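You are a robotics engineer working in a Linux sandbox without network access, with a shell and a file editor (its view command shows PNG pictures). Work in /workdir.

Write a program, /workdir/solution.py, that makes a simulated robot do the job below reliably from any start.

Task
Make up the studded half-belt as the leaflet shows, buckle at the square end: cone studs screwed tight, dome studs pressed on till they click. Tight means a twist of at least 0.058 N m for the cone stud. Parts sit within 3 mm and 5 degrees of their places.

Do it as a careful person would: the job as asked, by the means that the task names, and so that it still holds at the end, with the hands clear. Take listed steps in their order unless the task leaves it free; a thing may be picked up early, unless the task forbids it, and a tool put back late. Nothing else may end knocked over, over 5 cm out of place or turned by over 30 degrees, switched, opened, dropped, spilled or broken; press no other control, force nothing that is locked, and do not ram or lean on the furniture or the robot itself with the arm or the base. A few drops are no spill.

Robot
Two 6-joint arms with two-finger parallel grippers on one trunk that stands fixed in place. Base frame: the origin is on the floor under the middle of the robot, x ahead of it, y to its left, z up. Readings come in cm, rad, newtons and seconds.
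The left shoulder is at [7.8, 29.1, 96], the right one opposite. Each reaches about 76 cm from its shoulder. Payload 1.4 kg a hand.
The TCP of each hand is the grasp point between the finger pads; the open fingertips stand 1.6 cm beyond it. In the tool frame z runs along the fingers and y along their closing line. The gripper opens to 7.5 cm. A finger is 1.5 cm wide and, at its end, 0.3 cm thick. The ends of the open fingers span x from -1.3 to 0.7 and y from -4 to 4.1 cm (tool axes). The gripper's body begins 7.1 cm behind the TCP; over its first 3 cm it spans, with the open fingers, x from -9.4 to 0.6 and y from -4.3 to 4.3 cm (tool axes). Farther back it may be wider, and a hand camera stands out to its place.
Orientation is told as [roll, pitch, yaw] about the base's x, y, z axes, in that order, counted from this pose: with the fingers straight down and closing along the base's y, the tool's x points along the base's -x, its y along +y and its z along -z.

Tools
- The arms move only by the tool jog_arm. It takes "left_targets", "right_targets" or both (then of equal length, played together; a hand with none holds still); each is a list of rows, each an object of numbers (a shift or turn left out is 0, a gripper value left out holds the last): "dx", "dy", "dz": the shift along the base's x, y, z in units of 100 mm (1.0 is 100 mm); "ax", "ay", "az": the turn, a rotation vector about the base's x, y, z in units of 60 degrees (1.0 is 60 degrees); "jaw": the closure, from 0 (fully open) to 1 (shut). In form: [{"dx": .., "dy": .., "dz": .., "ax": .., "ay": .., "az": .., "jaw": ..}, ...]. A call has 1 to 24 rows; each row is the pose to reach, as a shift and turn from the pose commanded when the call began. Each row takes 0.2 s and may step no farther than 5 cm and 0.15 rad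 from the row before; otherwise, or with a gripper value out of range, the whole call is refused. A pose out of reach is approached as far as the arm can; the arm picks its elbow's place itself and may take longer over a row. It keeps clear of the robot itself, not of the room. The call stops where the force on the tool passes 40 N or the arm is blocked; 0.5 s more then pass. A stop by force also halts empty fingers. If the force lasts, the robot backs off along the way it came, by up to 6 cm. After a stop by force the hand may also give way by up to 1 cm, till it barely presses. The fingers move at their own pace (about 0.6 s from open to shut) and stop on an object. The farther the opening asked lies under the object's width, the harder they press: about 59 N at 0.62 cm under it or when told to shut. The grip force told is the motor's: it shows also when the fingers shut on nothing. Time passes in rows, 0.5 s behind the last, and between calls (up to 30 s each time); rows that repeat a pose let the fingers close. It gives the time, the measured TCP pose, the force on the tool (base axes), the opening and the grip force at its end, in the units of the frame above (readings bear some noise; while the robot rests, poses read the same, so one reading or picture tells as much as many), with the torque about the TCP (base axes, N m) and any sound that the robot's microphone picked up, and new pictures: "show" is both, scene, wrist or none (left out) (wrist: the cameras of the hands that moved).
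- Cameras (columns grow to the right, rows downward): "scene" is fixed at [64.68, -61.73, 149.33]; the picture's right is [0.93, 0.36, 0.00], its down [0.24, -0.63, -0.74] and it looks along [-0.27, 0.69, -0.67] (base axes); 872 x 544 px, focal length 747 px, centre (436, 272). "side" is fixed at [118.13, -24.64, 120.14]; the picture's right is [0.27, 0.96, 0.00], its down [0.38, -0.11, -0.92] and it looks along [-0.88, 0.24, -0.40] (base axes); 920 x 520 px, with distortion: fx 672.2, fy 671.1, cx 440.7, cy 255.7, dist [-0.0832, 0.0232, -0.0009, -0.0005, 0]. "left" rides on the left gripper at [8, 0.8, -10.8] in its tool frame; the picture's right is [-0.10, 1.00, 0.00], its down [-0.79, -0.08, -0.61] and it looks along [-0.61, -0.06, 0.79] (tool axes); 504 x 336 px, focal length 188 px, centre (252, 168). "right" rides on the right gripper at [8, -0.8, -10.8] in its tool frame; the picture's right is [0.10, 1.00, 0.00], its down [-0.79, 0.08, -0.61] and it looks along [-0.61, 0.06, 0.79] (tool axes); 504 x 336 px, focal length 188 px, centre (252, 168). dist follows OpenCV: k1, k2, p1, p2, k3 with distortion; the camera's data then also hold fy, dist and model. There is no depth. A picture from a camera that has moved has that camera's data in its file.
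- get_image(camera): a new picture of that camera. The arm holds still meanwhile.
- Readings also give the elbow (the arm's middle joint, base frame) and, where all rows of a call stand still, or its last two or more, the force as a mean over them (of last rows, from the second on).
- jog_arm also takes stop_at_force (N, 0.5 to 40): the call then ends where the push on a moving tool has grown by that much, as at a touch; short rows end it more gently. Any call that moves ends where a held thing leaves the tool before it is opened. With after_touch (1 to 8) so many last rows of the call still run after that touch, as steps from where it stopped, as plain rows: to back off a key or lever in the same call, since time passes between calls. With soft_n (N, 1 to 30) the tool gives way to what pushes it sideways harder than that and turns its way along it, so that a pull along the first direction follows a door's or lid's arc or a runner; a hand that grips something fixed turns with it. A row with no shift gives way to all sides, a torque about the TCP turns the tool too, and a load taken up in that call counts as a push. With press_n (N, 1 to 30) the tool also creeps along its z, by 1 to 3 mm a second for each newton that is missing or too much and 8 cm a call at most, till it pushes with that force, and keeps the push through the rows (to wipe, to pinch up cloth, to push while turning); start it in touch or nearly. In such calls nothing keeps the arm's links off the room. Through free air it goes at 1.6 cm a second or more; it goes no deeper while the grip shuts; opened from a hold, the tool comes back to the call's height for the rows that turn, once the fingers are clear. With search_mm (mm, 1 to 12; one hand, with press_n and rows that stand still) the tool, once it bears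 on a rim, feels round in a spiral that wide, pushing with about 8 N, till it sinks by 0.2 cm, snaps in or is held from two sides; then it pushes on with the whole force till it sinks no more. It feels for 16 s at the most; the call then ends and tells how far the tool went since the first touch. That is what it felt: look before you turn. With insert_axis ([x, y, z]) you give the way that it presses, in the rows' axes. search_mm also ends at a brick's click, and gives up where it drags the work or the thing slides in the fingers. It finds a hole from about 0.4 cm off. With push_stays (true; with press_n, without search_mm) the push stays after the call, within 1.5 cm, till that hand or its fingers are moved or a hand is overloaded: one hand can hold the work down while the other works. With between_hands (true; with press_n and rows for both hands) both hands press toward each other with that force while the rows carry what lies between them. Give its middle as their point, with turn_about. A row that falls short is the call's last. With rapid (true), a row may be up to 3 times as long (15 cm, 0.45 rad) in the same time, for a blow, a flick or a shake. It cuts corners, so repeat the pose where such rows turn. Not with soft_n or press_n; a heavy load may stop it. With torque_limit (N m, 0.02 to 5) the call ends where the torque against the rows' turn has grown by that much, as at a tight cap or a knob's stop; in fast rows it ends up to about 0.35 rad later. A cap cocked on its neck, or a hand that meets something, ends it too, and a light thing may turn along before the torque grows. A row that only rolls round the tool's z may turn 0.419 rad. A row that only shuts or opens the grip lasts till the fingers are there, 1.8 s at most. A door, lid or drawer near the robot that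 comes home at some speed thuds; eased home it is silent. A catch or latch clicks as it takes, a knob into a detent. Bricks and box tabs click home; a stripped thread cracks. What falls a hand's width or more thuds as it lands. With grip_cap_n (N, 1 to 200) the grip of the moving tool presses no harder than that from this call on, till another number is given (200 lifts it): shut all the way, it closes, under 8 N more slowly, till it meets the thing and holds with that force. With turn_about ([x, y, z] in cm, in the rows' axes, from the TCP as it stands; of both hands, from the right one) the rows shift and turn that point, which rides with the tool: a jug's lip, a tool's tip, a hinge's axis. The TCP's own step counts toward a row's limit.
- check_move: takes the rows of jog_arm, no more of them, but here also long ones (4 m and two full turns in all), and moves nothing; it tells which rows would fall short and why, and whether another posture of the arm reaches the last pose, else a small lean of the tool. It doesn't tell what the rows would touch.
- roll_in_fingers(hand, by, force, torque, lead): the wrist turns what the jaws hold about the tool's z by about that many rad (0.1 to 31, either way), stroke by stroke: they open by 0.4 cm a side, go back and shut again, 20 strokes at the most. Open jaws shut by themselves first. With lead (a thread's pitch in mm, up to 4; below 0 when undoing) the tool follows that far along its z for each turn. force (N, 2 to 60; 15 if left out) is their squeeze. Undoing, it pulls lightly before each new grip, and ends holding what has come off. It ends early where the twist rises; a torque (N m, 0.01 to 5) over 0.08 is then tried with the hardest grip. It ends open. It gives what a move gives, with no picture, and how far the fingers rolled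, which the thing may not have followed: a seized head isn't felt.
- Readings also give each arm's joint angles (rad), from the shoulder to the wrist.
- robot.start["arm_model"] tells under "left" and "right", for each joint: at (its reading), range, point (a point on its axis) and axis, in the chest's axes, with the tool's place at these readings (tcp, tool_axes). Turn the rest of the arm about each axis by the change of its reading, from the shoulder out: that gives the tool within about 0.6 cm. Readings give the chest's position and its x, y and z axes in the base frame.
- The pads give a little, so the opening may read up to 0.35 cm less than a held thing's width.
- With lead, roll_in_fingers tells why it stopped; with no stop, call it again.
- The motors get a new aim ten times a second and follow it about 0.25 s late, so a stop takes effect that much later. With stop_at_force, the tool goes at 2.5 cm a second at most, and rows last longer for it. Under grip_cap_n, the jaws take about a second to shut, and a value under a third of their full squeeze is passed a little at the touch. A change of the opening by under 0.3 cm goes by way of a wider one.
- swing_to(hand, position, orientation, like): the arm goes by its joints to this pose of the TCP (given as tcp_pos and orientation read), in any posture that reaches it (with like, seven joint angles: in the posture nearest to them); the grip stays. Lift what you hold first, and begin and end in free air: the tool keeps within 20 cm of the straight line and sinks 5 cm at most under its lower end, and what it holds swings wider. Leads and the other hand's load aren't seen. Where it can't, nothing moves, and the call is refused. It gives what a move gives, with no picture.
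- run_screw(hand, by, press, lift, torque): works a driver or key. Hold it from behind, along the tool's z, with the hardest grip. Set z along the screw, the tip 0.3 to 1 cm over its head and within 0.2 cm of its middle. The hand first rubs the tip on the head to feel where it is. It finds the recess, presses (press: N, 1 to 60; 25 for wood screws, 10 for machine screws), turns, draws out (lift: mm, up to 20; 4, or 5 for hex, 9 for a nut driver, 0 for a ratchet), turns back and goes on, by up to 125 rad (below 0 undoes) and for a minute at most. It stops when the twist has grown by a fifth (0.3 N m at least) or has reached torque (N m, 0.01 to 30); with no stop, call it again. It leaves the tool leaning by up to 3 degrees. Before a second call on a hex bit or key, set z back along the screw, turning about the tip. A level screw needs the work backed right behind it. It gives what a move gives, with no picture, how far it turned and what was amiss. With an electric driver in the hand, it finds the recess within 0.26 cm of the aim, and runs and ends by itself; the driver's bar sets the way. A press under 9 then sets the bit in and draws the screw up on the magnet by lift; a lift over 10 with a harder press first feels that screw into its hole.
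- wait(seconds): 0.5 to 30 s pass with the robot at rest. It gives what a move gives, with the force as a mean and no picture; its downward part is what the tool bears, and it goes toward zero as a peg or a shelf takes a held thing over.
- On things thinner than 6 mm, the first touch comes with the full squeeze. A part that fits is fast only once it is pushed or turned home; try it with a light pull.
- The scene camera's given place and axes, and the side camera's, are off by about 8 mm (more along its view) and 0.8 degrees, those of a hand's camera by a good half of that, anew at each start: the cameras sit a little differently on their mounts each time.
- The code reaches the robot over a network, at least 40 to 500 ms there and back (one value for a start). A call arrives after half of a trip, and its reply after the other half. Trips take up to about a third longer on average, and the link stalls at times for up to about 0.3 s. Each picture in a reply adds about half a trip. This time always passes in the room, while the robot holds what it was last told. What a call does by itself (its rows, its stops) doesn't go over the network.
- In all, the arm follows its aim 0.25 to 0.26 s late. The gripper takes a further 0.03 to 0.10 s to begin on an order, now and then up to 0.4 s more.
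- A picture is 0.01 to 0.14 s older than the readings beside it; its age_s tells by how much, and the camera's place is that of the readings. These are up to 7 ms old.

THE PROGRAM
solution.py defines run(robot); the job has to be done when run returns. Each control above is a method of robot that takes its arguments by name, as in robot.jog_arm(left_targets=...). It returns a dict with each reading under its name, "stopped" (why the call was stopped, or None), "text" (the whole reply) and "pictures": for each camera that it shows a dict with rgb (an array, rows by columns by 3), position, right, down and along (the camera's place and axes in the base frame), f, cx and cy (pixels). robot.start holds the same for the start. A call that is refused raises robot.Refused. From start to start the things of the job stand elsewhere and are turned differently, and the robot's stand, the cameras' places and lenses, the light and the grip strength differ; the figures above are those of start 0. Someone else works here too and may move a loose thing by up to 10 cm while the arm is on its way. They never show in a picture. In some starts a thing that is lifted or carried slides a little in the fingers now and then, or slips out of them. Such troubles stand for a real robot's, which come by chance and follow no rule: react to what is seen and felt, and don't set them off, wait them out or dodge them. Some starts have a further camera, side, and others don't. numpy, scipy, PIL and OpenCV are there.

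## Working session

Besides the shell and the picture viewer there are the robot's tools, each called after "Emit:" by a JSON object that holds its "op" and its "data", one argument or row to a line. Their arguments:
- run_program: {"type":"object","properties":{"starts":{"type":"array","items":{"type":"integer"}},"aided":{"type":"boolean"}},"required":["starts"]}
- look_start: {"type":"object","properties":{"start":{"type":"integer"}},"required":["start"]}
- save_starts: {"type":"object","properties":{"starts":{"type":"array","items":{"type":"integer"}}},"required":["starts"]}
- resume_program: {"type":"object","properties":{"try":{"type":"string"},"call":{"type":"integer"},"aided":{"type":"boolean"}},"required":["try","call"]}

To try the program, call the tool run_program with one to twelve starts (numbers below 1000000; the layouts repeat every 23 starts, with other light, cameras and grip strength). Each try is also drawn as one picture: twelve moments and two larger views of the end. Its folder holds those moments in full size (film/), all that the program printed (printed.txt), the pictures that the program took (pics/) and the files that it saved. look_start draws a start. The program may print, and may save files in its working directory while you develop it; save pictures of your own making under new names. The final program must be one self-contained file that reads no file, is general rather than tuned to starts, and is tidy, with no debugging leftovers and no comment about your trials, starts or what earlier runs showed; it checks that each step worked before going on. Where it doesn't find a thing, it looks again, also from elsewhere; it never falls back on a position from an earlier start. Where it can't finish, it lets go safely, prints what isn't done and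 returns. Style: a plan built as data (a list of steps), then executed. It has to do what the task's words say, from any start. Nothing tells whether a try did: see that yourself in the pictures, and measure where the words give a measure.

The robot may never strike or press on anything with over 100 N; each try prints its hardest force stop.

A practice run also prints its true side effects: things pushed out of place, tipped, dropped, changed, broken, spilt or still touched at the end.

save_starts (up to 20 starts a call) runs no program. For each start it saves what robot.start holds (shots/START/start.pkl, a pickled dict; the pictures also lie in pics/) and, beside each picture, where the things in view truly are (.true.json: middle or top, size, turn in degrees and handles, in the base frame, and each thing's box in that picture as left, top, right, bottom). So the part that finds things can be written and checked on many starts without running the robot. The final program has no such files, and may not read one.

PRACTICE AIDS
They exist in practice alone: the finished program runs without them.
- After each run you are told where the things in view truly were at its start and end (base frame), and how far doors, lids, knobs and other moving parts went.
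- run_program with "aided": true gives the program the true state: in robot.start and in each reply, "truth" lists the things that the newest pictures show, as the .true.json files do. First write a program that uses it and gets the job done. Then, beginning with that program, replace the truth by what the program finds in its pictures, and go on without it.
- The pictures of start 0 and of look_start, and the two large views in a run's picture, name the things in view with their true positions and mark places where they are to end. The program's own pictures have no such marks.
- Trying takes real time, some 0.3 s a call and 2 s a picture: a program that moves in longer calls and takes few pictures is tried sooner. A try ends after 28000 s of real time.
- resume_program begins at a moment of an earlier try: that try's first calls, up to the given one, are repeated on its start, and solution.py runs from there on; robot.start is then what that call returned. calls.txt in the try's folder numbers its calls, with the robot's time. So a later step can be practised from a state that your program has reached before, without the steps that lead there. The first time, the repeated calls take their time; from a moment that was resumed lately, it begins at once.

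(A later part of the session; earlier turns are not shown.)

```bash
cd /workdir/src; cat shapes.py vis.py
```

```text
from geom import *

# ---------------------------------------------------------------- what the things look like (cm)

POSTS = (-11.2, -7.0, -3.4, 0.0, 3.4, 7.0, 11.2)
POST_TOPS = (2.81, 2.51, 2.27, 2.27, 2.27, 2.51, 2.81)
POST_RADII = (0.238, 0.238, 0.172, 0.172, 0.172, 0.238, 0.238)
OUTER_HOLES = {"buckle tab": 2.1, "ring tab": 2.1, "filler strip": 3.4, "face strap": 11.2}
MAT_TOP, BACKING_TOP, FILLER_TOP, FACE_TOP, WASHER_TOP, REST_TOP = 0.37, 0.78, 1.38, 1.73, 2.02, 1.17

WORK_AREA, SEARCH_AREA = ((-38, -19, -1), (23, 15, 1)), ((-40, -28, -1), (30, 18, 9))
LEAFLET = Pose([0, 17, 0], rot([60 * DEG, 0, 0]))  # the leaflets lean back behind this pose's xy plane

# Colours as log(red / green), log(green / blue) and 0.4 log(green), counted from the mat's grey
GREY, BLACK, BENCH, WOOD = (0.0, 0.0, 0.0), (0.0, 0.0, -0.35), (-0.39, 0.03, 0.15), (0.22, 0.3, 0.21)
TAN, WINE, CREAM, SLATE = (0.33, 0.42, 0.24), (0.47, 0.08, 0.04), (0.08, 0.25, 0.39), (0.05, 0.06, 0.05)
STEEL, PEWTER = (0.0, 0.04, 0.26), (-0.08, 0.04, 0.15)
BRASS, POST_BRASS, GILT = (0.06, 0.8, 0.02), (0.5, 1.1, 0.0), (0.19, 0.75, 0.18)
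OUTLINE, DARK_LINE, LIGHT_LINE, RIM, CREASE = range(5)


def circle(radius, z, count):
    a = np.arange(count) * 2 * np.pi / count
    return np.c_[radius * np.cos(a), radius * np.sin(a), np.full(count, z)]


def rounded(x0, x1, half, z, r0=0.0, r1=0.0, arc=8):
    """Corners, anticlockwise, of a rectangle whose ends have the corner radii r0 and r1."""
    centres = [(x1 - r1, r1 - half, r1), (x1 - r1, half - r1, r1), (x0 + r0, half - r0, r0), (x0 + r0, r0 - half, r0)]
    return np.array([(x + r * np.cos(a), y + r * np.sin(a), z) for i, (x, y, r) in enumerate(centres)
                     for a in np.linspace(i - 1, i, arc if r else 1) * np.pi / 2])


def trace(corners, step, closed=True):
    """Evenly spaced points along a line of corners, and the stride that leads from each to the next."""
    corners = np.vstack([corners, corners[:1]]) if closed else np.asarray(corners)
    run = np.r_[0, np.cumsum(norm(np.diff(corners, axis=0)))]
    marks = np.arange(step / 2, run[-1] - step / 4, step)
    a, b = (np.stack([np.interp(marks + d * step, run, c) for c in corners.T], 1) for d in (-0.1, 0.1))
    return (a + b) / 2, (b - a) * 5


class Solid:
    """A convex piece of a thing."""

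    def __init__(self, corners, colour, side_colour=None):
        self.corners, self.colour = np.array(corners, float), colour
        self.planes = np.unique(ConvexHull(self.corners).equations.round(5), axis=0)
        self.colours = np.where(np.abs(self.planes[:, 2:3]) > 0.5, colour, side_colour or colour)


class Shape:
    """The solids of a thing, and the edges and lines by which it is measured."""

    def __init__(self):
        self.solids, self.plates, self.lines, self.rounds = [], [], [], []

    def block(self, low, high):
        self.solids.append(Solid(list(itertools.product(*zip(low, high))), BLACK))
        return self

    def plate(self, x0, x1, half, z0, z1, colour, r0=0.0, r1=0.0, shade=-0.3):
        self.plates.append((*trace(rounded(x0, x1, half, z1, r0, r1), 0.2), z1 - z0))
        corners = np.vstack([rounded(x0, x1, half, z, r0, r1, 4) for z in (z0, z1)])
        self.solids.append(Solid(corners, colour, (0.7 * colour[0], colour[1], shade)))
        return self

    def line(self, corners, kind, step=0.2, closed=True):
        self.lines.append((*trace(corners, step, closed), kind))
        return self

    def holes(self, places, radius, z):
        for x in places:
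            self.line(circle(radius, z, 24) + [x, 0, 0], RIM, 0.12)
        return self

    def turned(self, profile, colour, x=0.0):
        self.rounds.append(np.vstack([circle(r, z, 36) for r, z in profile]) + [x, 0, 0])
        self.solids.append(Solid(np.vstack([circle(r, z, 12) for r, z in profile]) + [x, 0, 0], colour))
        return self

    def skin(self):
        """Points all over the shape, for keeping clear of it."""
        rims = [points[::2] - drop * UP for points, _, thick in self.plates for drop in (0, thick)]
        return np.vstack([solid.corners for solid in self.solids] + rims)

    def wire(self, path):
        for a, b in zip(path, path[1:] + path[:1]):
            ends = [circle(0.22, z, 6) + [*end, 0] for end in (a, b) for z in (0.08, 0.52)]
            self.solids.append(Solid(np.vstack(ends), STEEL))
        return self


def belt_shape():
    shape = Shape().plate(-17.8, 16.8, 2.01, MAT_TOP, BACKING_TOP, TAN, 0.4, 2.0)
    shape.line(rounded(-17.44, 16.43, 1.65, BACKING_TOP, 0.0, 1.64), DARK_LINE)
    for x, top, r in zip(POSTS, POST_TOPS, POST_RADII):
        shape.turned([(r, BACKING_TOP), (r, top - 0.11), (r - 0.1, top)], STEEL if r > 0.2 else POST_BRASS, x)
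    return shape


def tab_shape(wire):
    shape = Shape().plate(-3.63, 4.0, 1.81, 0, 0.6, WINE, 0.3, 0.3)
    return shape.line(rounded(-3.25, 3.65, 1.45, 0.6), LIGHT_LINE).holes((-2.1, 2.1), 0.283, 0.6).wire(wire)


def rest_shape(*bars):
    shape = Shape()
    shape.solids.append(Solid(list(itertools.product(bars, (-0.5, 0.5), (0, 0.5))), WOOD))
    for x in bars:
        shape.plate(x - 0.6, x + 0.6, 3.0, 0, REST_TOP, WOOD, shade=-0.1)
    return shape


def finger_shape(side):
    """A finger whose pad lies at y = 0. Each section gives z, the x of its back and front, and its thickness."""
    sections = [(1.6, -0.49, 0.66, 0.27), (-1.3, -2.8, 0.71, 0.77), (-3.8, -4.62, 0.76, 1.79), (-7.1, -7.2, 0.8, 2.75)]
    shape = Shape()
    for pair in zip(sections, sections[1:]):
        shape.solids.append(Solid([(x, y * side, z) for z, back, front, thick in pair
                                   for x, y in ((back, 0), (back, 0.25), (front, 0), (front, thick))], BLACK))
        if pair[1] != sections[-1]:
            shape.rounds.append(shape.solids[-1].corners)
    return shape


WIRES = {"buckle tab": [(-3.6, -2.3), (-7.0, -2.35), (-7.45, -1.8), (-7.45, 0), (-3.8, 0), (-7.45, 0), (-7.45, 1.8),
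                        (-7.0, 2.35), (-3.6, 2.3)],
         "ring tab": [(-4.0 - 2.4 * np.sin(a), 2.4 * np.cos(a)) for a in np.linspace(-0.2, np.pi + 0.2, 8)]}
ROUND = ("rosette washer", "cone stud", "dome stud")
SHAPES = {
    "mat": Shape().plate(-21.48, 21.48, 4.98, 0, MAT_TOP, GREY),
    "backing strap": belt_shape(),
    "buckle tab": tab_shape(WIRES["buckle tab"]),
    "ring tab": tab_shape(WIRES["ring tab"]),
    "filler strip": Shape().plate(-4.93, 4.93, 1.84, 0, 0.6, CREAM, 0.35, 0.35).holes(POSTS[2:5], 0.23, 0.6),
    "face strap": (Shape().plate(-12.6, 12.6, 2.0, 0, 0.35, SLATE, 0.8, 0.8)
                   .line(rounded(-12.24, 12.24, 1.65, 0.35, 0.45, 0.45), LIGHT_LINE)
                   .holes(POSTS[2:5], 0.23, 0.35).holes(POSTS[:2] + POSTS[5:], 0.287, 0.35)),
    "rosette washer": Shape().turned([(1.21, 0), (1.21, 0.29)], GILT).holes((0,), 0.272, 0.29),
    "cone stud": Shape().turned([(0.675, 0), (0.675, 0.84), (0.11, 2.0)], PEWTER).line(circle(0.66, 0.89, 24), CREASE, 0.12),
    "dome stud": Shape().turned([(0.765, 0)] + [(0.765 * np.cos(a), 0.63 + 0.585 * np.sin(a))
                                                for a in np.linspace(0, 1.4, 5)], BRASS),
    "tab rest": rest_shape(-3.75, 3.75),
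    "filler rest": rest_shape(-2.45, 2.45),
    "face rest": rest_shape(-9.0, 9.0),
    "washer rest": Shape().plate(-4.99, 4.99, 0.79, 0, REST_TOP, WOOD, shade=-0.1),
    "first finger": finger_shape(-1),
    "second finger": finger_shape(1),
    "hand": (Shape().block((-9.4, -5.0, -11.0), (0.6, 5.0, -7.1)).block((-8.5, -4.0, -20.0), (0.0, 4.0, -11.0))
             .block((0.0, -2.2, -14.0), (9.0, 2.2, -11.3))),
    "camera": Shape().block((-1.2, -1.2, -2.5), (1.2, 1.2, -0.01)),
}


class Thing(Pose):
    """A thing in the room, with the covariance of its place and turn."""

    def __init__(self, kind, pose=Pose()):
        super().__init__(pose.p, pose.R)
        self.kind, self.shape = kind, SHAPES[kind]
        self.cov, self.match, self.shown, self.covered = np.zeros((6, 6)), 0.0, 0, False

    @property
    def corners(self):
        return self.at(np.vstack([solid.corners for solid in self.shape.solids]))

    def distance(self, points):
        """About how far each point is outside the thing."""
        points = self.local(points)
        return np.min([(points @ s.planes[:, :3].T + s.planes[:, 3]).max(-1) for s in self.shape.solids], 0)


def holes(kind):
    return np.outer([-1, 1], [OUTER_HOLES.get(kind, 0), 0, 0])


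def misfit(thing, goal):
    """How far each outer hole of a part is from where a goal pose has it."""
    return thing.at(holes(thing.kind)) - goal.at(holes(thing.kind))


def spread(shift, turn, axes=np.eye(3)):
    """Covariance of a pose from its spreads (cm, degrees) along the given axes."""
    root = np.kron(np.eye(2), axes) * np.r_[np.broadcast_to(shift, 3), np.broadcast_to(turn, 3) * DEG]
    return root @ root.T


def flat(shift, turn, thing):
    """The covariance of a thing that can only slide and turn on what it stands on."""
    return spread((shift, shift, 0), (0, 0, 0 if thing.kind in ROUND else turn))
from shapes import *

# ---------------------------------------------------------------- measuring poses in pictures

FINE_STAGES = (3.0, 1.0), (2.0, 0.5), (1.5, 0.35)  # how far an edge is sought, and how near it should lie (pixels)


def sample(image, uv, mode=cv2.INTER_LINEAR):
    grid = np.clip(uv, -1e4, 1e4).reshape(len(uv), -1, 2).astype(np.float32)
    return cv2.remap(image, grid, None, mode, borderMode=cv2.BORDER_REPLICATE).reshape(uv.shape[:-1] + image.shape[2:])


def colour_cast(hues):
    """The hue that grey has in a picture: the one that is common there, and beside which the bench's hue is common too."""
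    counts, edges, _ = np.histogram2d(*hues[::4, ::4].reshape(-1, 2).T, 120, [(-1.2, 1.2)] * 2)
    counts = cv2.GaussianBlur(counts, (0, 0), 3)
    both = counts * np.roll(counts, np.rint(np.divide(BENCH[:2], -0.02)).astype(int), (0, 1))
    return edges[list(np.unravel_index(both.argmax(), both.shape))] + 0.01


class View(Pose):
    """A picture, the pose of its camera and the things that may show in it."""

    def __init__(self, picture, pose, things=()):
        super().__init__(pose.p, pose.R)
        self.things = list(things)
        self.f, self.centre = picture["f"], np.array([picture["cx"], picture["cy"]]) - 0.5
        self.rgb = np.asarray(picture["rgb"], np.float32)
        red, green, blue = cv2.split(np.log(cv2.GaussianBlur(self.rgb, (0, 0), 0.6) + 6))
        self.colour = cv2.merge([red - green, green - blue, 0.4 * green - 1.8])
        self.colour[..., :2] -= colour_cast(self.colour[..., :2])
        glare = np.clip((green - 5.25) / 0.15, 0, 1) * np.clip(3 - np.abs(red - green - 0.07) / 0.05, 0, 1)
        self.gilded = self.colour + glare[..., None] * (np.float32(GILT) - self.colour)
        self.size = np.array(self.rgb.shape[1::-1])
        self.hidden = np.zeros(self.rgb.shape[:2], np.uint8)

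    def project(self, points):
        c = self.local(points)
        return c[..., :2] / np.maximum(c[..., 2:], 0.01) * self.f + self.centre

    def rays(self, uv):
        xy = (np.asarray(uv, float) - self.centre) / self.f
        return np.concatenate([xy, np.ones_like(xy[..., :1])], -1) @ self.R.T

    def shows(self, uv):
        ij = np.clip(np.rint(uv), 0, self.size - 1).astype(int)
        return ((uv > 3) & (uv < self.size - 4)).all(-1) & (self.hidden[ij[..., 1], ij[..., 0]] == 0)

    def flow(self, points):
        """Pixels that each point moves for each cm that it moves in the room (n x 2 x 3)."""
        c = self.local(points)[:, :, None]
        return (self.R.T[:2] - c[:, :2] / c[:, 2:] * self.R[:, 2]) * self.f / c[:, 2:]

    def cast(self, uv, without=None):
        """Depth, colour and number of the first thing on the ray through each pixel."""
        depth, colour, owner = np.full(len(uv), np.inf), np.tile(BENCH, (len(uv), 1)), np.full(len(uv), -1)
        rays, (u, v) = self.rays(uv), uv.T.copy()
        for number, thing in enumerate(self.things):
            eye = thing.local(self.p)
            for solid in thing.shape.solids * (thing is not without):
                box = self.project(thing.at(solid.corners))
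                (u0, v0), (u1, v1) = box.min(0), box.max(0)
                rows = np.flatnonzero((u > u0) & (u < u1) & (v > v0) & (v < v1))
                if len(rows):
                    rate = solid.planes[:, :3] @ (rays[rows] @ thing.R).T + 1e-12
                    meet = -(solid.planes[:, :3] @ eye + solid.planes[:, 3])[:, None] / rate
                    entry = np.where(rate < 0, meet, -np.inf)
                    near = entry.max(0)
                    hit = (near < np.where(rate > 0, meet, np.inf).min(0)) & (near > 0) & (near < depth[rows])
                    rows = rows[hit]
                    depth[rows], colour[rows], owner[rows] = near[hit], solid.colours[entry[:, hit].argmax(0)], number
        return depth, colour, owner


def edge_points(view, thing):
    """Rows of point, stride and kind along a thing's edges as the view sees them, in the thing's own frame."""
    eye, runs = thing.local(view.p), list(thing.shape.lines)
    for points, strides, thick in thing.shape.plates:
        facing = np.cross(strides, eye - points)[:, 2] < 0
        runs += [(points, strides, OUTLINE), (points[facing] - thick * UP, strides[facing], OUTLINE)]
    for points in thing.shape.rounds:
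        uv = view.project(thing.at(points))
        if np.abs(uv - view.centre).max() < view.size[0]:
            hull = cv2.convexHull(uv.astype(np.float32), clockwise=True, returnPoints=False)[:, 0]
            runs.append((*trace(points[hull], 0.1), OUTLINE))
    return np.vstack([np.zeros((0, 7))] + [np.c_[p, s, np.full(len(p), kind)] for p, s, kind in runs if not thing.covered])


class Edges:
    """The points on the edges of some things that a view should show. What lies behind the vague ones is not known."""

    def __init__(self, view, things, spacing=2.0):
        rows = [edge_points(view, thing) for thing in things]
        self.view = view
        self.owner = np.concatenate([np.full(len(r), view.things.index(t)) for r, t in zip(rows, things)])
        self.own, self.kind = np.vstack(rows)[:, :3], np.vstack(rows)[:, 6]
        self.uv = view.project(self.points())
        stride = view.project(np.vstack([t.at(r[:, :3] + 0.1 * r[:, 3:6]) for r, t in zip(rows, things)])) - self.uv
        self.stride = 10 * norm(stride) + 1e-9
        self.normal = 10 * np.c_[-stride[:, 1], stride[:, 0]] / self.stride[:, None]
        self.keep(view.shows(self.uv) & (np.arange(len(self.uv)) * 0.618 % 1 < self.stride / spacing))
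        offsets = np.array([-2.4, -1.0, 1.0, 2.4])[:, None, None]
        depth, colour, owner = (a.reshape(4, len(self.uv), *a.shape[1:])
                                for a in view.cast((self.uv + offsets * self.normal).reshape(-1, 2)))
        self.contrast = (0.4 * (colour[0] - colour[3]) + 0.6 * (colour[1] - colour[2]))
        self.clean = (norm(colour[0] - colour[1]) < 0.01) & (norm(colour[2] - colour[3]) < 0.01)
        rays = view.rays(self.uv)
        ground = view.p + rays * view.p[2] / np.maximum(-rays[:, 2:], 1e-3)
        self.vague = (owner[2] < 0) & (np.clip(ground, *WORK_AREA) != ground).any(1)
        distance = view.local(self.points())[:, 2]
        in_front = (depth[2] > 0.95 * distance) | (owner[2] == self.owner)
        outline = in_front & (norm(colour[1] - colour[2]) > 0.15) & (norm(self.contrast) > 0.15)
        inside = (owner == self.owner).all(0) & (depth[1] + depth[2] > 2 * distance - 0.4)
        self.keep((owner[1] == self.owner) & np.where(self.kind == OUTLINE, outline, inside))

    def keep(self, rows):
        vars(self).update({name: value[rows] for name, value in vars(self).items() if name != "view"})

    def colours(self, uv):
        """The picture's colours at pixels near each point (... x n x 2); on a washer, glare counts as its gilding."""
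        gilt = np.array([thing.kind == "rosette washer" for thing in self.view.things])[self.owner]
        colours = sample(self.view.colour, uv)
        if gilt.any():
            colours[:, gilt] = sample(self.view.gilded, uv[:, gilt])
        return colours

    def points(self):
        points = self.own.copy()
        for number in np.unique(self.owner):
            points[self.owner == number] = self.view.things[number].at(self.own[self.owner == number])
        return points

    def flow(self, unknowns):
        """Pixels that each point moves for a unit step of each unknown (n x 2 x unknowns)."""
        points, parts = self.points(), []
        flow = self.view.flow(points)
        for unknown in unknowns:
            family = unknown.pose.family()
            moves = np.array([(t in family) - (self.view in family) for t in self.view.things])[self.owner]
            part, rows = np.zeros((len(points), 2, len(unknown.x))), moves != 0
            lever = np.cross((points[rows] - unknown.pose.p)[:, None], flow[rows])
            part[rows] = np.concatenate([flow[rows], lever], 2) @ unknown.basis * moves[rows, None, None]
            parts.append(part)
        return np.concatenate(parts, 2)

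    def search(self, reach):
        """Finds, within reach pixels across each edge, the picture's edge that looks most like it."""
        self.found, self.weight = self.uv, np.zeros(len(self.uv))
        if not len(self.uv):
            return self
        steps, kind = np.arange(-reach - 2, reach + 2.1, 0.5), self.kind[:, None]
        width = np.select([self.kind == OUTLINE, self.kind == RIM], [0.9, 0.4], np.clip(self.stride, 1, 6))
        along = np.c_[self.normal[:, 1], -self.normal[:, 0]] * width[:, None]
        across = self.uv[:, None] + steps[:, None] * self.normal[:, None]
        rgb = sum(sample(self.view.rgb, across + a * along[:, None], cv2.INTER_CUBIC) for a in np.linspace(-1, 1, 5)) / 5
        grey, slope = rgb.mean(2), rgb[:, 4:-2] - rgb[:, 2:-4] + 0.5 * (rgb[:, 5:-1] - rgb[:, 1:-5])
        ridge = grey[:, 3:-3] - (grey[:, :-6] + grey[:, 6:]) / 2
        strength = np.select([kind == DARK_LINE, kind == LIGHT_LINE, kind == RIM],
                             [-2 * ridge, ridge, slope.mean(2)], norm(slope) / np.sqrt(3))
        colour = self.colours(across.swapaxes(0, 1)).swapaxes(0, 1)
        change = colour[:, :-6] - colour[:, 6:]
        agreed = (change * self.contrast[:, None]).sum(2) / (norm(self.contrast)[:, None] + 1e-9)
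        alike = np.clip(2.5 * agreed / (norm(change) + 1e-9) - 0.5, 0, 1) * np.clip(
            4 * agreed / (norm(self.contrast)[:, None] + 0.1) - 0.5, 0, 1)
        alike[(self.kind != OUTLINE) | self.vague] = 1
        a, b, c = strength[:, :-2], strength[:, 1:-1], strength[:, 2:]
        quality = (b >= a) * (b > c) * np.clip(b / 7 - 1, 0, 1) * alike[:, 1:-1]
        shift = steps[4:-4] + 0.25 * np.clip((c - a) / np.maximum(2 * b - a - c, 1e-6), -1, 1)
        best = np.arange(len(b)), np.argmax(quality * np.sqrt(np.abs(b)) * (1 - 0.5 * (steps[4:-4] / reach) ** 2), 1)
        self.found, self.weight = self.uv + shift[best][:, None] * self.normal, quality[best]
        return self

    def miss(self):
        return ((self.found - self.view.project(self.points())) * self.normal).sum(1)


class Unknown:
    """A pose that a fit may change, within what its covariance allows."""

    def __init__(self, pose, cov):
        values, vectors = np.linalg.eigh(cov)
        self.pose = pose
        self.basis = vectors[:, values > 1e-10] * np.sqrt(values[values > 1e-10])
        self.x, self.cov = np.zeros(self.basis.shape[1]), cov

    def narrow(self, factor):
        self.basis, self.x = self.basis / factor, self.x * factor

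    def step(self, change):
        self.x = self.x + change
        self.pose.move_to(self.pose.moved(self.basis @ change, self.pose.p))


def align(views, things, unknown, seed=0):
    """Brings one unknown pose to within a pixel or two, by a narrowing random search on colour contrasts."""
    if not things:
        return
    random, root = np.random.default_rng(seed), 1.3 * np.eye(len(unknown.x))
    for level in range(5):
        sets = [e for e in (Edges(v, [t for t in things if t in v.things], 1.0) for v in views) if len(e.uv) > 5]
        for e in sets:
            e.keep((e.kind == OUTLINE) | (e.kind == RIM))
            J = np.einsum("ni,nik->nk", e.normal, e.flow([unknown])) @ root
            worth = np.sqrt((J @ np.linalg.inv(J.T @ J + 10 * np.eye(len(root))) * J).sum(1) + 1e-9) ** 1.5
            e.keep(random.choice(len(J), min(3 * len(J), 400), p=worth / worth.sum()) if len(J) else [])
        sets = [(e, e.flow([unknown])) for e in sets if len(e.uv) > 5]
        widths = [norm(np.einsum("ni,nik->nk", e.normal, flow) @ root) for e, flow in sets]
        if not sets or np.percentile(np.concatenate(widths), 90) < 0.9:
            return
        probes = []
        for (e, flow), width in zip(sets, widths):
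            offset = (1.2 + np.minimum(width, 25) * random.uniform(0, 1, (2, len(width)))) * [[-1], [1]]
            offset[:, e.kind == RIM] = [[-1.2], [1.5]]
            uv = e.uv + offset[..., None] * e.normal
            wanted = np.subtract(*e.view.cast(uv.reshape(-1, 2))[1].reshape(2, -1, 3))
            wanted[e.kind == RIM] = BLACK
            probes.append((e, uv, flow, wanted.astype(np.float32)))
        mean = 0.0
        for _ in range(3):
            tries = mean + random.standard_normal((300, len(root))) @ root.T
            score = -0.5 * norm(tries + unknown.x) ** 2
            for e, uv, flow, wanted in probes:
                moved = np.moveaxis(flow @ tries.T, 2, 0)
                change = e.colours(uv[0] + moved) - e.colours(uv[1] + moved)
                size = np.maximum(norm(change), 0.7 * norm(wanted) + 0.05) * np.maximum(norm(wanted), 0.5)
                score += 150 * (np.einsum("tnc,nc->tn", change, wanted) / size).mean(1)
            best = tries[np.argsort(-score)[:24]]
            mean = best[:12].mean(0)
            root = np.linalg.cholesky(0.85 * np.cov(best.T).reshape(len(root), -1) + 0.15 * root @ root.T)
        unknown.step(mean)


def refine(views, things, unknowns, stages=FINE_STAGES):
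    """Moves the unknown poses till the things' edges lie on the pictures'; notes how well each thing matches."""
    sizes = np.cumsum([0] + [len(u.x) for u in unknowns])
    for reach, width in stages:
        sets = [Edges(v, [t for t in things if t in v.things]).search(reach) for v in views]
        J = np.vstack([np.einsum("ni,nik->nk", e.normal, e.flow(unknowns)) for e in sets])
        trust = np.concatenate([e.weight * np.where(e.clean & ~e.vague, 1, 0.3) for e in sets])
        for widen in (3, 2, 1, 1, 1):
            miss = np.concatenate([e.miss() for e in sets])
            weight = trust / (1 + (miss / (widen * width)) ** 2) ** 2 / (2 * width) ** 2
            cov = np.linalg.inv(J.T @ (J * weight[:, None]) + np.eye(sizes[-1]))
            change = cov @ (J.T @ (weight * miss) - np.concatenate([u.x for u in unknowns]))
            for unknown, a, b in zip(unknowns, sizes, sizes[1:]):
                unknown.step(change[a:b])
                unknown.cov = unknown.basis @ cov[a:b, a:b] @ unknown.basis.T
    hits = [(e.weight > 0.3) & (np.abs(e.miss()) < 1.0) for e in sets]
    for thing in things:
        mine = np.concatenate([hit[(e.owner == e.view.things.index(thing)) & (~e.vague | (e.weight > 0.3))]
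                               for e, hit in zip(sets, hits) if thing in e.view.things])
        thing.match, thing.shown = mine.sum() / max(len(mine), 10), len(mine)


def matching(things):
    """The share of some things' edge points that the last fit found in its pictures."""
    return sum(thing.match * thing.shown for thing in things) / max(sum(thing.shown for thing in things), 1)


def locate(views, things, unknown, tries, enough=0.65):
    """Fits an unknown pose, anew if the things match poorly; keeps the best fit and gives how well it matches."""
    start, fits = unknown.pose.shifted(), []
    for seed in range(tries):
        unknown.pose.move_to(start)
        unknown.x = np.zeros_like(unknown.x)
        align(views, things, unknown, seed)
        refine(views, things, [unknown])
        fits.append((matching(things), unknown.pose.shifted(), unknown.x))
        if fits[-1][0] > enough:
            break
    match, pose, unknown.x = max(fits, key=lambda fit: fit[0])
    unknown.pose.move_to(pose)
    return match


def track(view, thing, cov, least=0.45, guess=None):
    """Fits a thing near a guess or where it is thought to be; leaves it as it was if the picture does not bear that out."""
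    before, match = thing.shifted(), thing.match
    thing.move_to(guess or before)
    thing.match = locate([view], thing.family(), Unknown(thing, cov), 2, max(least, 0.65))
    if not (found := thing.match >= least):
        thing.move_to(before)
        thing.match = match
    return found
```

```bash
cd /workdir/src; cat survey.py
```

```text
from vis import *

# ---------------------------------------------------------------- finding things

SHEENS = {GILT: [(0.1, 0.5, 0.35), (0.26, 1.0, 0.07), (0.04, 0.15, 0.4)],
          BRASS: [(0.08, 1.1, -0.13), (0.05, 0.4, 0.2)], PEWTER: [(-0.11, 0.05, 0.0), (-0.02, 0.01, 0.33)]}
RESTS = {"buckle tab": ("tab rest", -1.64), "ring tab": ("tab rest", -1.16),
         "filler strip": ("filler rest", 0.0), "face strap": ("face rest", 0.0)}
KIT = {"buckle tab": 1, "ring tab": 1, "filler strip": 1, "face strap": 1, "rosette washer": 2, "dome stud": 3, "cone stud": 4}


def likeness(seen, colour, shadow=0.05):
    off = seen - colour
    off[..., 2] -= np.clip(off[..., 2], -shadow, 0)
    return np.exp(-0.5 * ((off / (0.1 + 0.2 * np.abs(colour))) ** 2).sum(-1))


def candidates(view, kind, foot, count):
    """Scored poses at a height where the picture has the colour and outline of such a thing, the likeliest first."""
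    body, is_round = SHAPES[kind].solids[0], kind in ROUND
    top = body.corners[:, 2].max() * (0.5 if is_round else 1)
    cell = 0.25 if is_round else 0.5
    marks = np.arange(-42, 42, cell)
    grid = np.stack(np.meshgrid(marks, marks, [foot + top]), -1)[:, :, 0]
    uv = view.project(grid)
    seen, shown = sample(view.colour, uv), view.shows(uv)
    expected = view.cast(uv.reshape(-1, 2))[1].reshape(seen.shape) if view.things else np.zeros_like(seen)
    on_mat = shown & (norm(expected) == 0)
    seen = seen - (np.median(seen[on_mat], 0) if view.things and on_mat.sum() > 200 else 0)
    explained = (likeness(seen, expected, 0.3) * shown).astype(np.float32)
    fit = np.max([likeness(seen, shade) for shade in [body.colour] + SHEENS.get(body.colour, [])], 0) * shown
    fit = (fit / (fit + explained + 0.1)).astype(np.float32)
    half, found = int((norm(body.corners[:, :2]).max() + 1.2) / cell), []
    for yaw in [0.0] if is_round else np.arange(0, np.pi, 2 / half):
        mask = np.zeros((2 * half + 1, 2 * half + 1), np.uint8)
        corners = (body.corners @ rot(yaw * UP).T)[:, :2] / cell + half
        cv2.fillConvexPoly(mask, cv2.convexHull(np.rint(corners * 16).astype(np.int32)), 1, shift=4)
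        border = np.abs(cv2.distanceTransform(1 - mask, cv2.DIST_L2, 3) * cell - 0.7) < 0.4
        score = cv2.filter2D(fit, -1, mask / mask.sum()) * np.sqrt(np.abs(cv2.filter2D(explained, -1, border / border.sum())))
        score *= (np.clip(grid, *SEARCH_AREA) == grid).all(-1)
        for _ in range(count if is_round else 2):
            i, j = np.unravel_index(score.argmax(), score.shape)
            found.append((score[i, j], Pose(grid[i, j] - top * UP, rot(yaw * UP))))
            cv2.circle(score, (int(j), int(i)), half - 2, 0, -1)
    poses = []
    for score, pose in sorted(found, key=lambda f: -f[0]):
        if score > 0.2 and all(norm(pose.p - other.p) > (1.2 if is_round else 3) for _, other in poses):
            poses.append((score, pose))
    return poses[:count]


def whereabouts(view, thing):
    """The likeliest poses to which a thing has been slid and turned with its riders, going by their colours."""
    box = view.project(thing.corners)
    uv = np.random.default_rng(0).uniform(box.min(0), box.max(0), (20000, 2))
    depth, colours, owners = view.cast(uv)
    rows = np.concatenate([np.flatnonzero(owners == view.things.index(member))[:20 if member.kind in ROUND else 80]
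                           for member in thing.family()])
    points = thing.local(view.p + view.rays(uv[rows]) * depth[rows, None])
    spots, found = thing.p + list(itertools.product(*[np.arange(-14, 14, 0.7)] * 2, [0])), []
    for yaw in thing.yaw + np.arange(0, 360, 4) * DEG:
        seen = sample(view.colour, view.project(spots[:, None] + points @ rot(yaw * UP).T))
        unlike = np.minimum(norm(seen - colours[rows]), 0.4).mean(1)
        found.append((unlike.min(), Pose(spots[unlike.argmin()], rot(yaw * UP))))
    return [pose for _, pose in sorted(found, key=lambda f: f[0])[:4]]


def follow(view, thing, far):
    """Fits a thing where it was, else nearby or, if asked, far around; gives how well it matches at best."""
    searches = [(reach, None) for reach in ((0.05, 0.3), (0.7, 4), (2.5, 12))]
    thing.match = 0.0
    for reach, guess in searches + [((0.7, 4), guess) for guess in (whereabouts(view, thing) if far else [])]:
        if thing.match < (0.45 if thing.kind in ROUND else 0.85):
            track(view, thing, flat(*reach, thing), max(0.45, thing.match + 0.05), guess)
    return thing.match


def tinted(view, thing):
    """The share of a thing's pixels whose hue is more like its own than like that of what lies behind it."""
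    uv = view.project(np.vstack([thing.p + share * (thing.corners - thing.p) for share in (0.5, 0.8)]))
    _, own, owners = view.cast(uv)
    behind = view.cast(uv, thing)[1][:, :2]
    rows = (owners == view.things.index(thing)) & (norm(own[:, :2] - behind) > 0.3)
    seen = sample(view.gilded, uv)[:, :2]
    return np.sum(rows & (norm(seen - own[:, :2]) < norm(seen - behind))) / max(rows.sum(), 10)


def metal_shown(view, kind, pose):
    """The share of a tab's buckle or ring that shows as bright grey metal."""
    wire = trace(np.c_[WIRES[kind], np.full(len(WIRES[kind]), 0.4)], 0.3, closed=False)[0]
    leather = np.median(sample(view.colour, view.project(pose.at(circle(1.0, 0.6, 12)))), 0)
    seen = sample(view.colour, view.project(pose.at(wire)))
    return np.mean((norm(seen[:, :2]) < 0.17) & (seen[:, 2] > leather[2] + 0.05))


def stands_out(view, thing):
    """The share of the picture just around a thing that looks as it should without it."""
    ring = trace(cv2.convexHull(view.project(thing.corners).astype(np.float32))[:, 0], 1.0)[0]
    ring = np.vstack([ring + share * (ring - ring.mean(0)) for share in (0.5, 1.0)])
    off = sample(view.colour, ring) - view.cast(ring)[1]
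    off[:, 2] -= np.clip(off[:, 2], -0.4, 0.1)
    return np.mean(norm(off) < 0.22)


def support(thing, others):
    """The height of the highest of some other things under a thing."""
    body = thing.at(thing.shape.solids[0].corners) * [1, 1, 0]
    under = np.vstack([body.mean(0) + share * (body - body.mean(0)) for share in np.linspace(0.1, 0.9, 7)])
    heights = np.arange(0.03, 3, 0.1)
    points = under + heights[:, None, None] * UP
    return max([0.0] + [height + 0.05 for other in others + thing.riders if other is not thing and other.distance(thing.p) < 13
                        for height in heights[(other.distance(points) < 0).any(1)]])


def find(view, kind, feet, count=1):
    """Up to count things of a kind that the view shows besides those known, standing at one of some heights."""
    known, found = list(view.things), []
    ends = (0, np.pi) if kind in WIRES else (0,)
    for foot in feet:
        for (score, pose), end in itertools.product(candidates(view, kind, foot, count + 2), ends):
            thing = Thing(kind, pose.turned(end * UP, pose.p))
            if kind in RESTS and foot == REST_TOP and support(thing, known) == 0:
                thing.riders = [Thing(RESTS[kind][0], thing @ Pose([RESTS[kind][1], 0, -REST_TOP]))]
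            view.things = known + thing.family()
            unknown = Unknown(thing, spread((0.2, 0.2, 0), 0) if kind in ROUND else spread((0.7, 0.7, 0), (0, 0, 6)))
            align([view], [thing], unknown)
            refine([view], [thing], [unknown])
            view.things, thing.cov = known, unknown.cov
            if kind in WIRES:
                metal = {other: metal_shown(view, other, thing) for other in WIRES}
                score = metal[kind] if metal[kind] == max(0.5, *metal.values()) else 0
            if kind in ROUND:
                score *= max(0, 5 * stands_out(view, thing) - 3.2)
            sight = (thing.p - view.p) / norm(thing.p - view.p)
            seen_before = any(other.kind == kind and norm(np.cross(other.p - thing.p, sight)) < 0.8 for other in known)
            if score and thing.match > 0.45 and not seen_before:
                found.append((score + thing.match - min(abs(support(thing, known) - foot), 0.3), thing))
    things = []
    for _, thing in sorted(found, key=lambda f: -f[0]):
        if all(norm(thing.p - other.p) > 1.2 for other in things):
            things.append(thing)
    return things[:count]


def camera_pose(picture):
    u, _, vt = np.linalg.svd(np.c_[picture["right"], picture["down"], picture["along"]])
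    return Pose(picture["position"], u @ vt)


def find_mat(picture):
    """The camera's pose in the work frame, which lies on the bench under the mat, with x toward the strap's round end."""
    for height in (74, 70, 78, 66, 82, 86):
        view, found = View(picture, camera_pose(picture).shifted([-50, 0, -height])), []
        for (_, pose), end in itertools.product(candidates(view, "backing strap", 0, 2), (0, np.pi)):
            pose = pose.turned(end * UP, pose.at([-0.5, 0, 0]))
            mat, strap = Thing("mat", pose), Thing("backing strap", pose)
            view.things, mat.riders = [mat, strap], [strap]
            both = Unknown(mat, spread(0.5, (0.8, 0.8, 1.5)) + spread((0, 0, 3), 0, view.R))
            align([view], view.things, both)
            refine([view], view.things, [both])
            if min(mat.match, strap.match) > 0.55:
                found.append((mat.match + strap.match, mat.inverse() @ view))
        if found:
            return max(found, key=lambda f: f[0])[1]
    return None


def find_washers(view):
    """The two washers and the bar that they lie on."""
    known, best = list(view.things), (1.6, [])
    for (_, a), (_, b) in itertools.combinations(candidates(view, "rosette washer", REST_TOP, 5), 2):
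        if 2.6 < norm(a.p - b.p) < 8:
            rest = Thing("washer rest", Pose((a.p + b.p) / 2 - REST_TOP * UP, rot(bearing(a.p - b.p) * UP)))
            group = [Thing("rosette washer", a), Thing("rosette washer", b), rest]
            view.things = known + group
            unknowns = [Unknown(t, spread((0.5, 0.5, 0), (0, 0, 4 * (t is rest)))) for t in group]
            for unknown in unknowns[::-1]:
                align([view], [unknown.pose], unknown)
            refine([view], group, unknowns)
            best = max(best, (sum(t.match for t in group), group), key=lambda f: f[0])
    view.things = known
    return best[1]


def find_kit(view, kinds, astray):
    """Adds to the view the missing parts and the rests under them. Kinds that have gone astray may lie on anything."""
    for kind in kinds:
        missing, found = KIT[kind] - sum(thing.kind == kind for thing in view.things), []
        if missing == 2 and kind == "rosette washer" and all(thing.kind != "washer rest" for thing in view.things):
            found = find_washers(view)
        if missing and not found and (kind in astray or kind != "rosette washer"):
            feet = (0, MAT_TOP, BACKING_TOP, REST_TOP, FACE_TOP, 2.5) if kind in astray else [REST_TOP * (kind in RESTS)]
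            found = find(view, kind, feet, missing)
        for thing in found:
            for member in thing.family():
                member.cov = flat(0.15, 1, member)
            view.things, thing.riders = view.things + thing.family(), []
```

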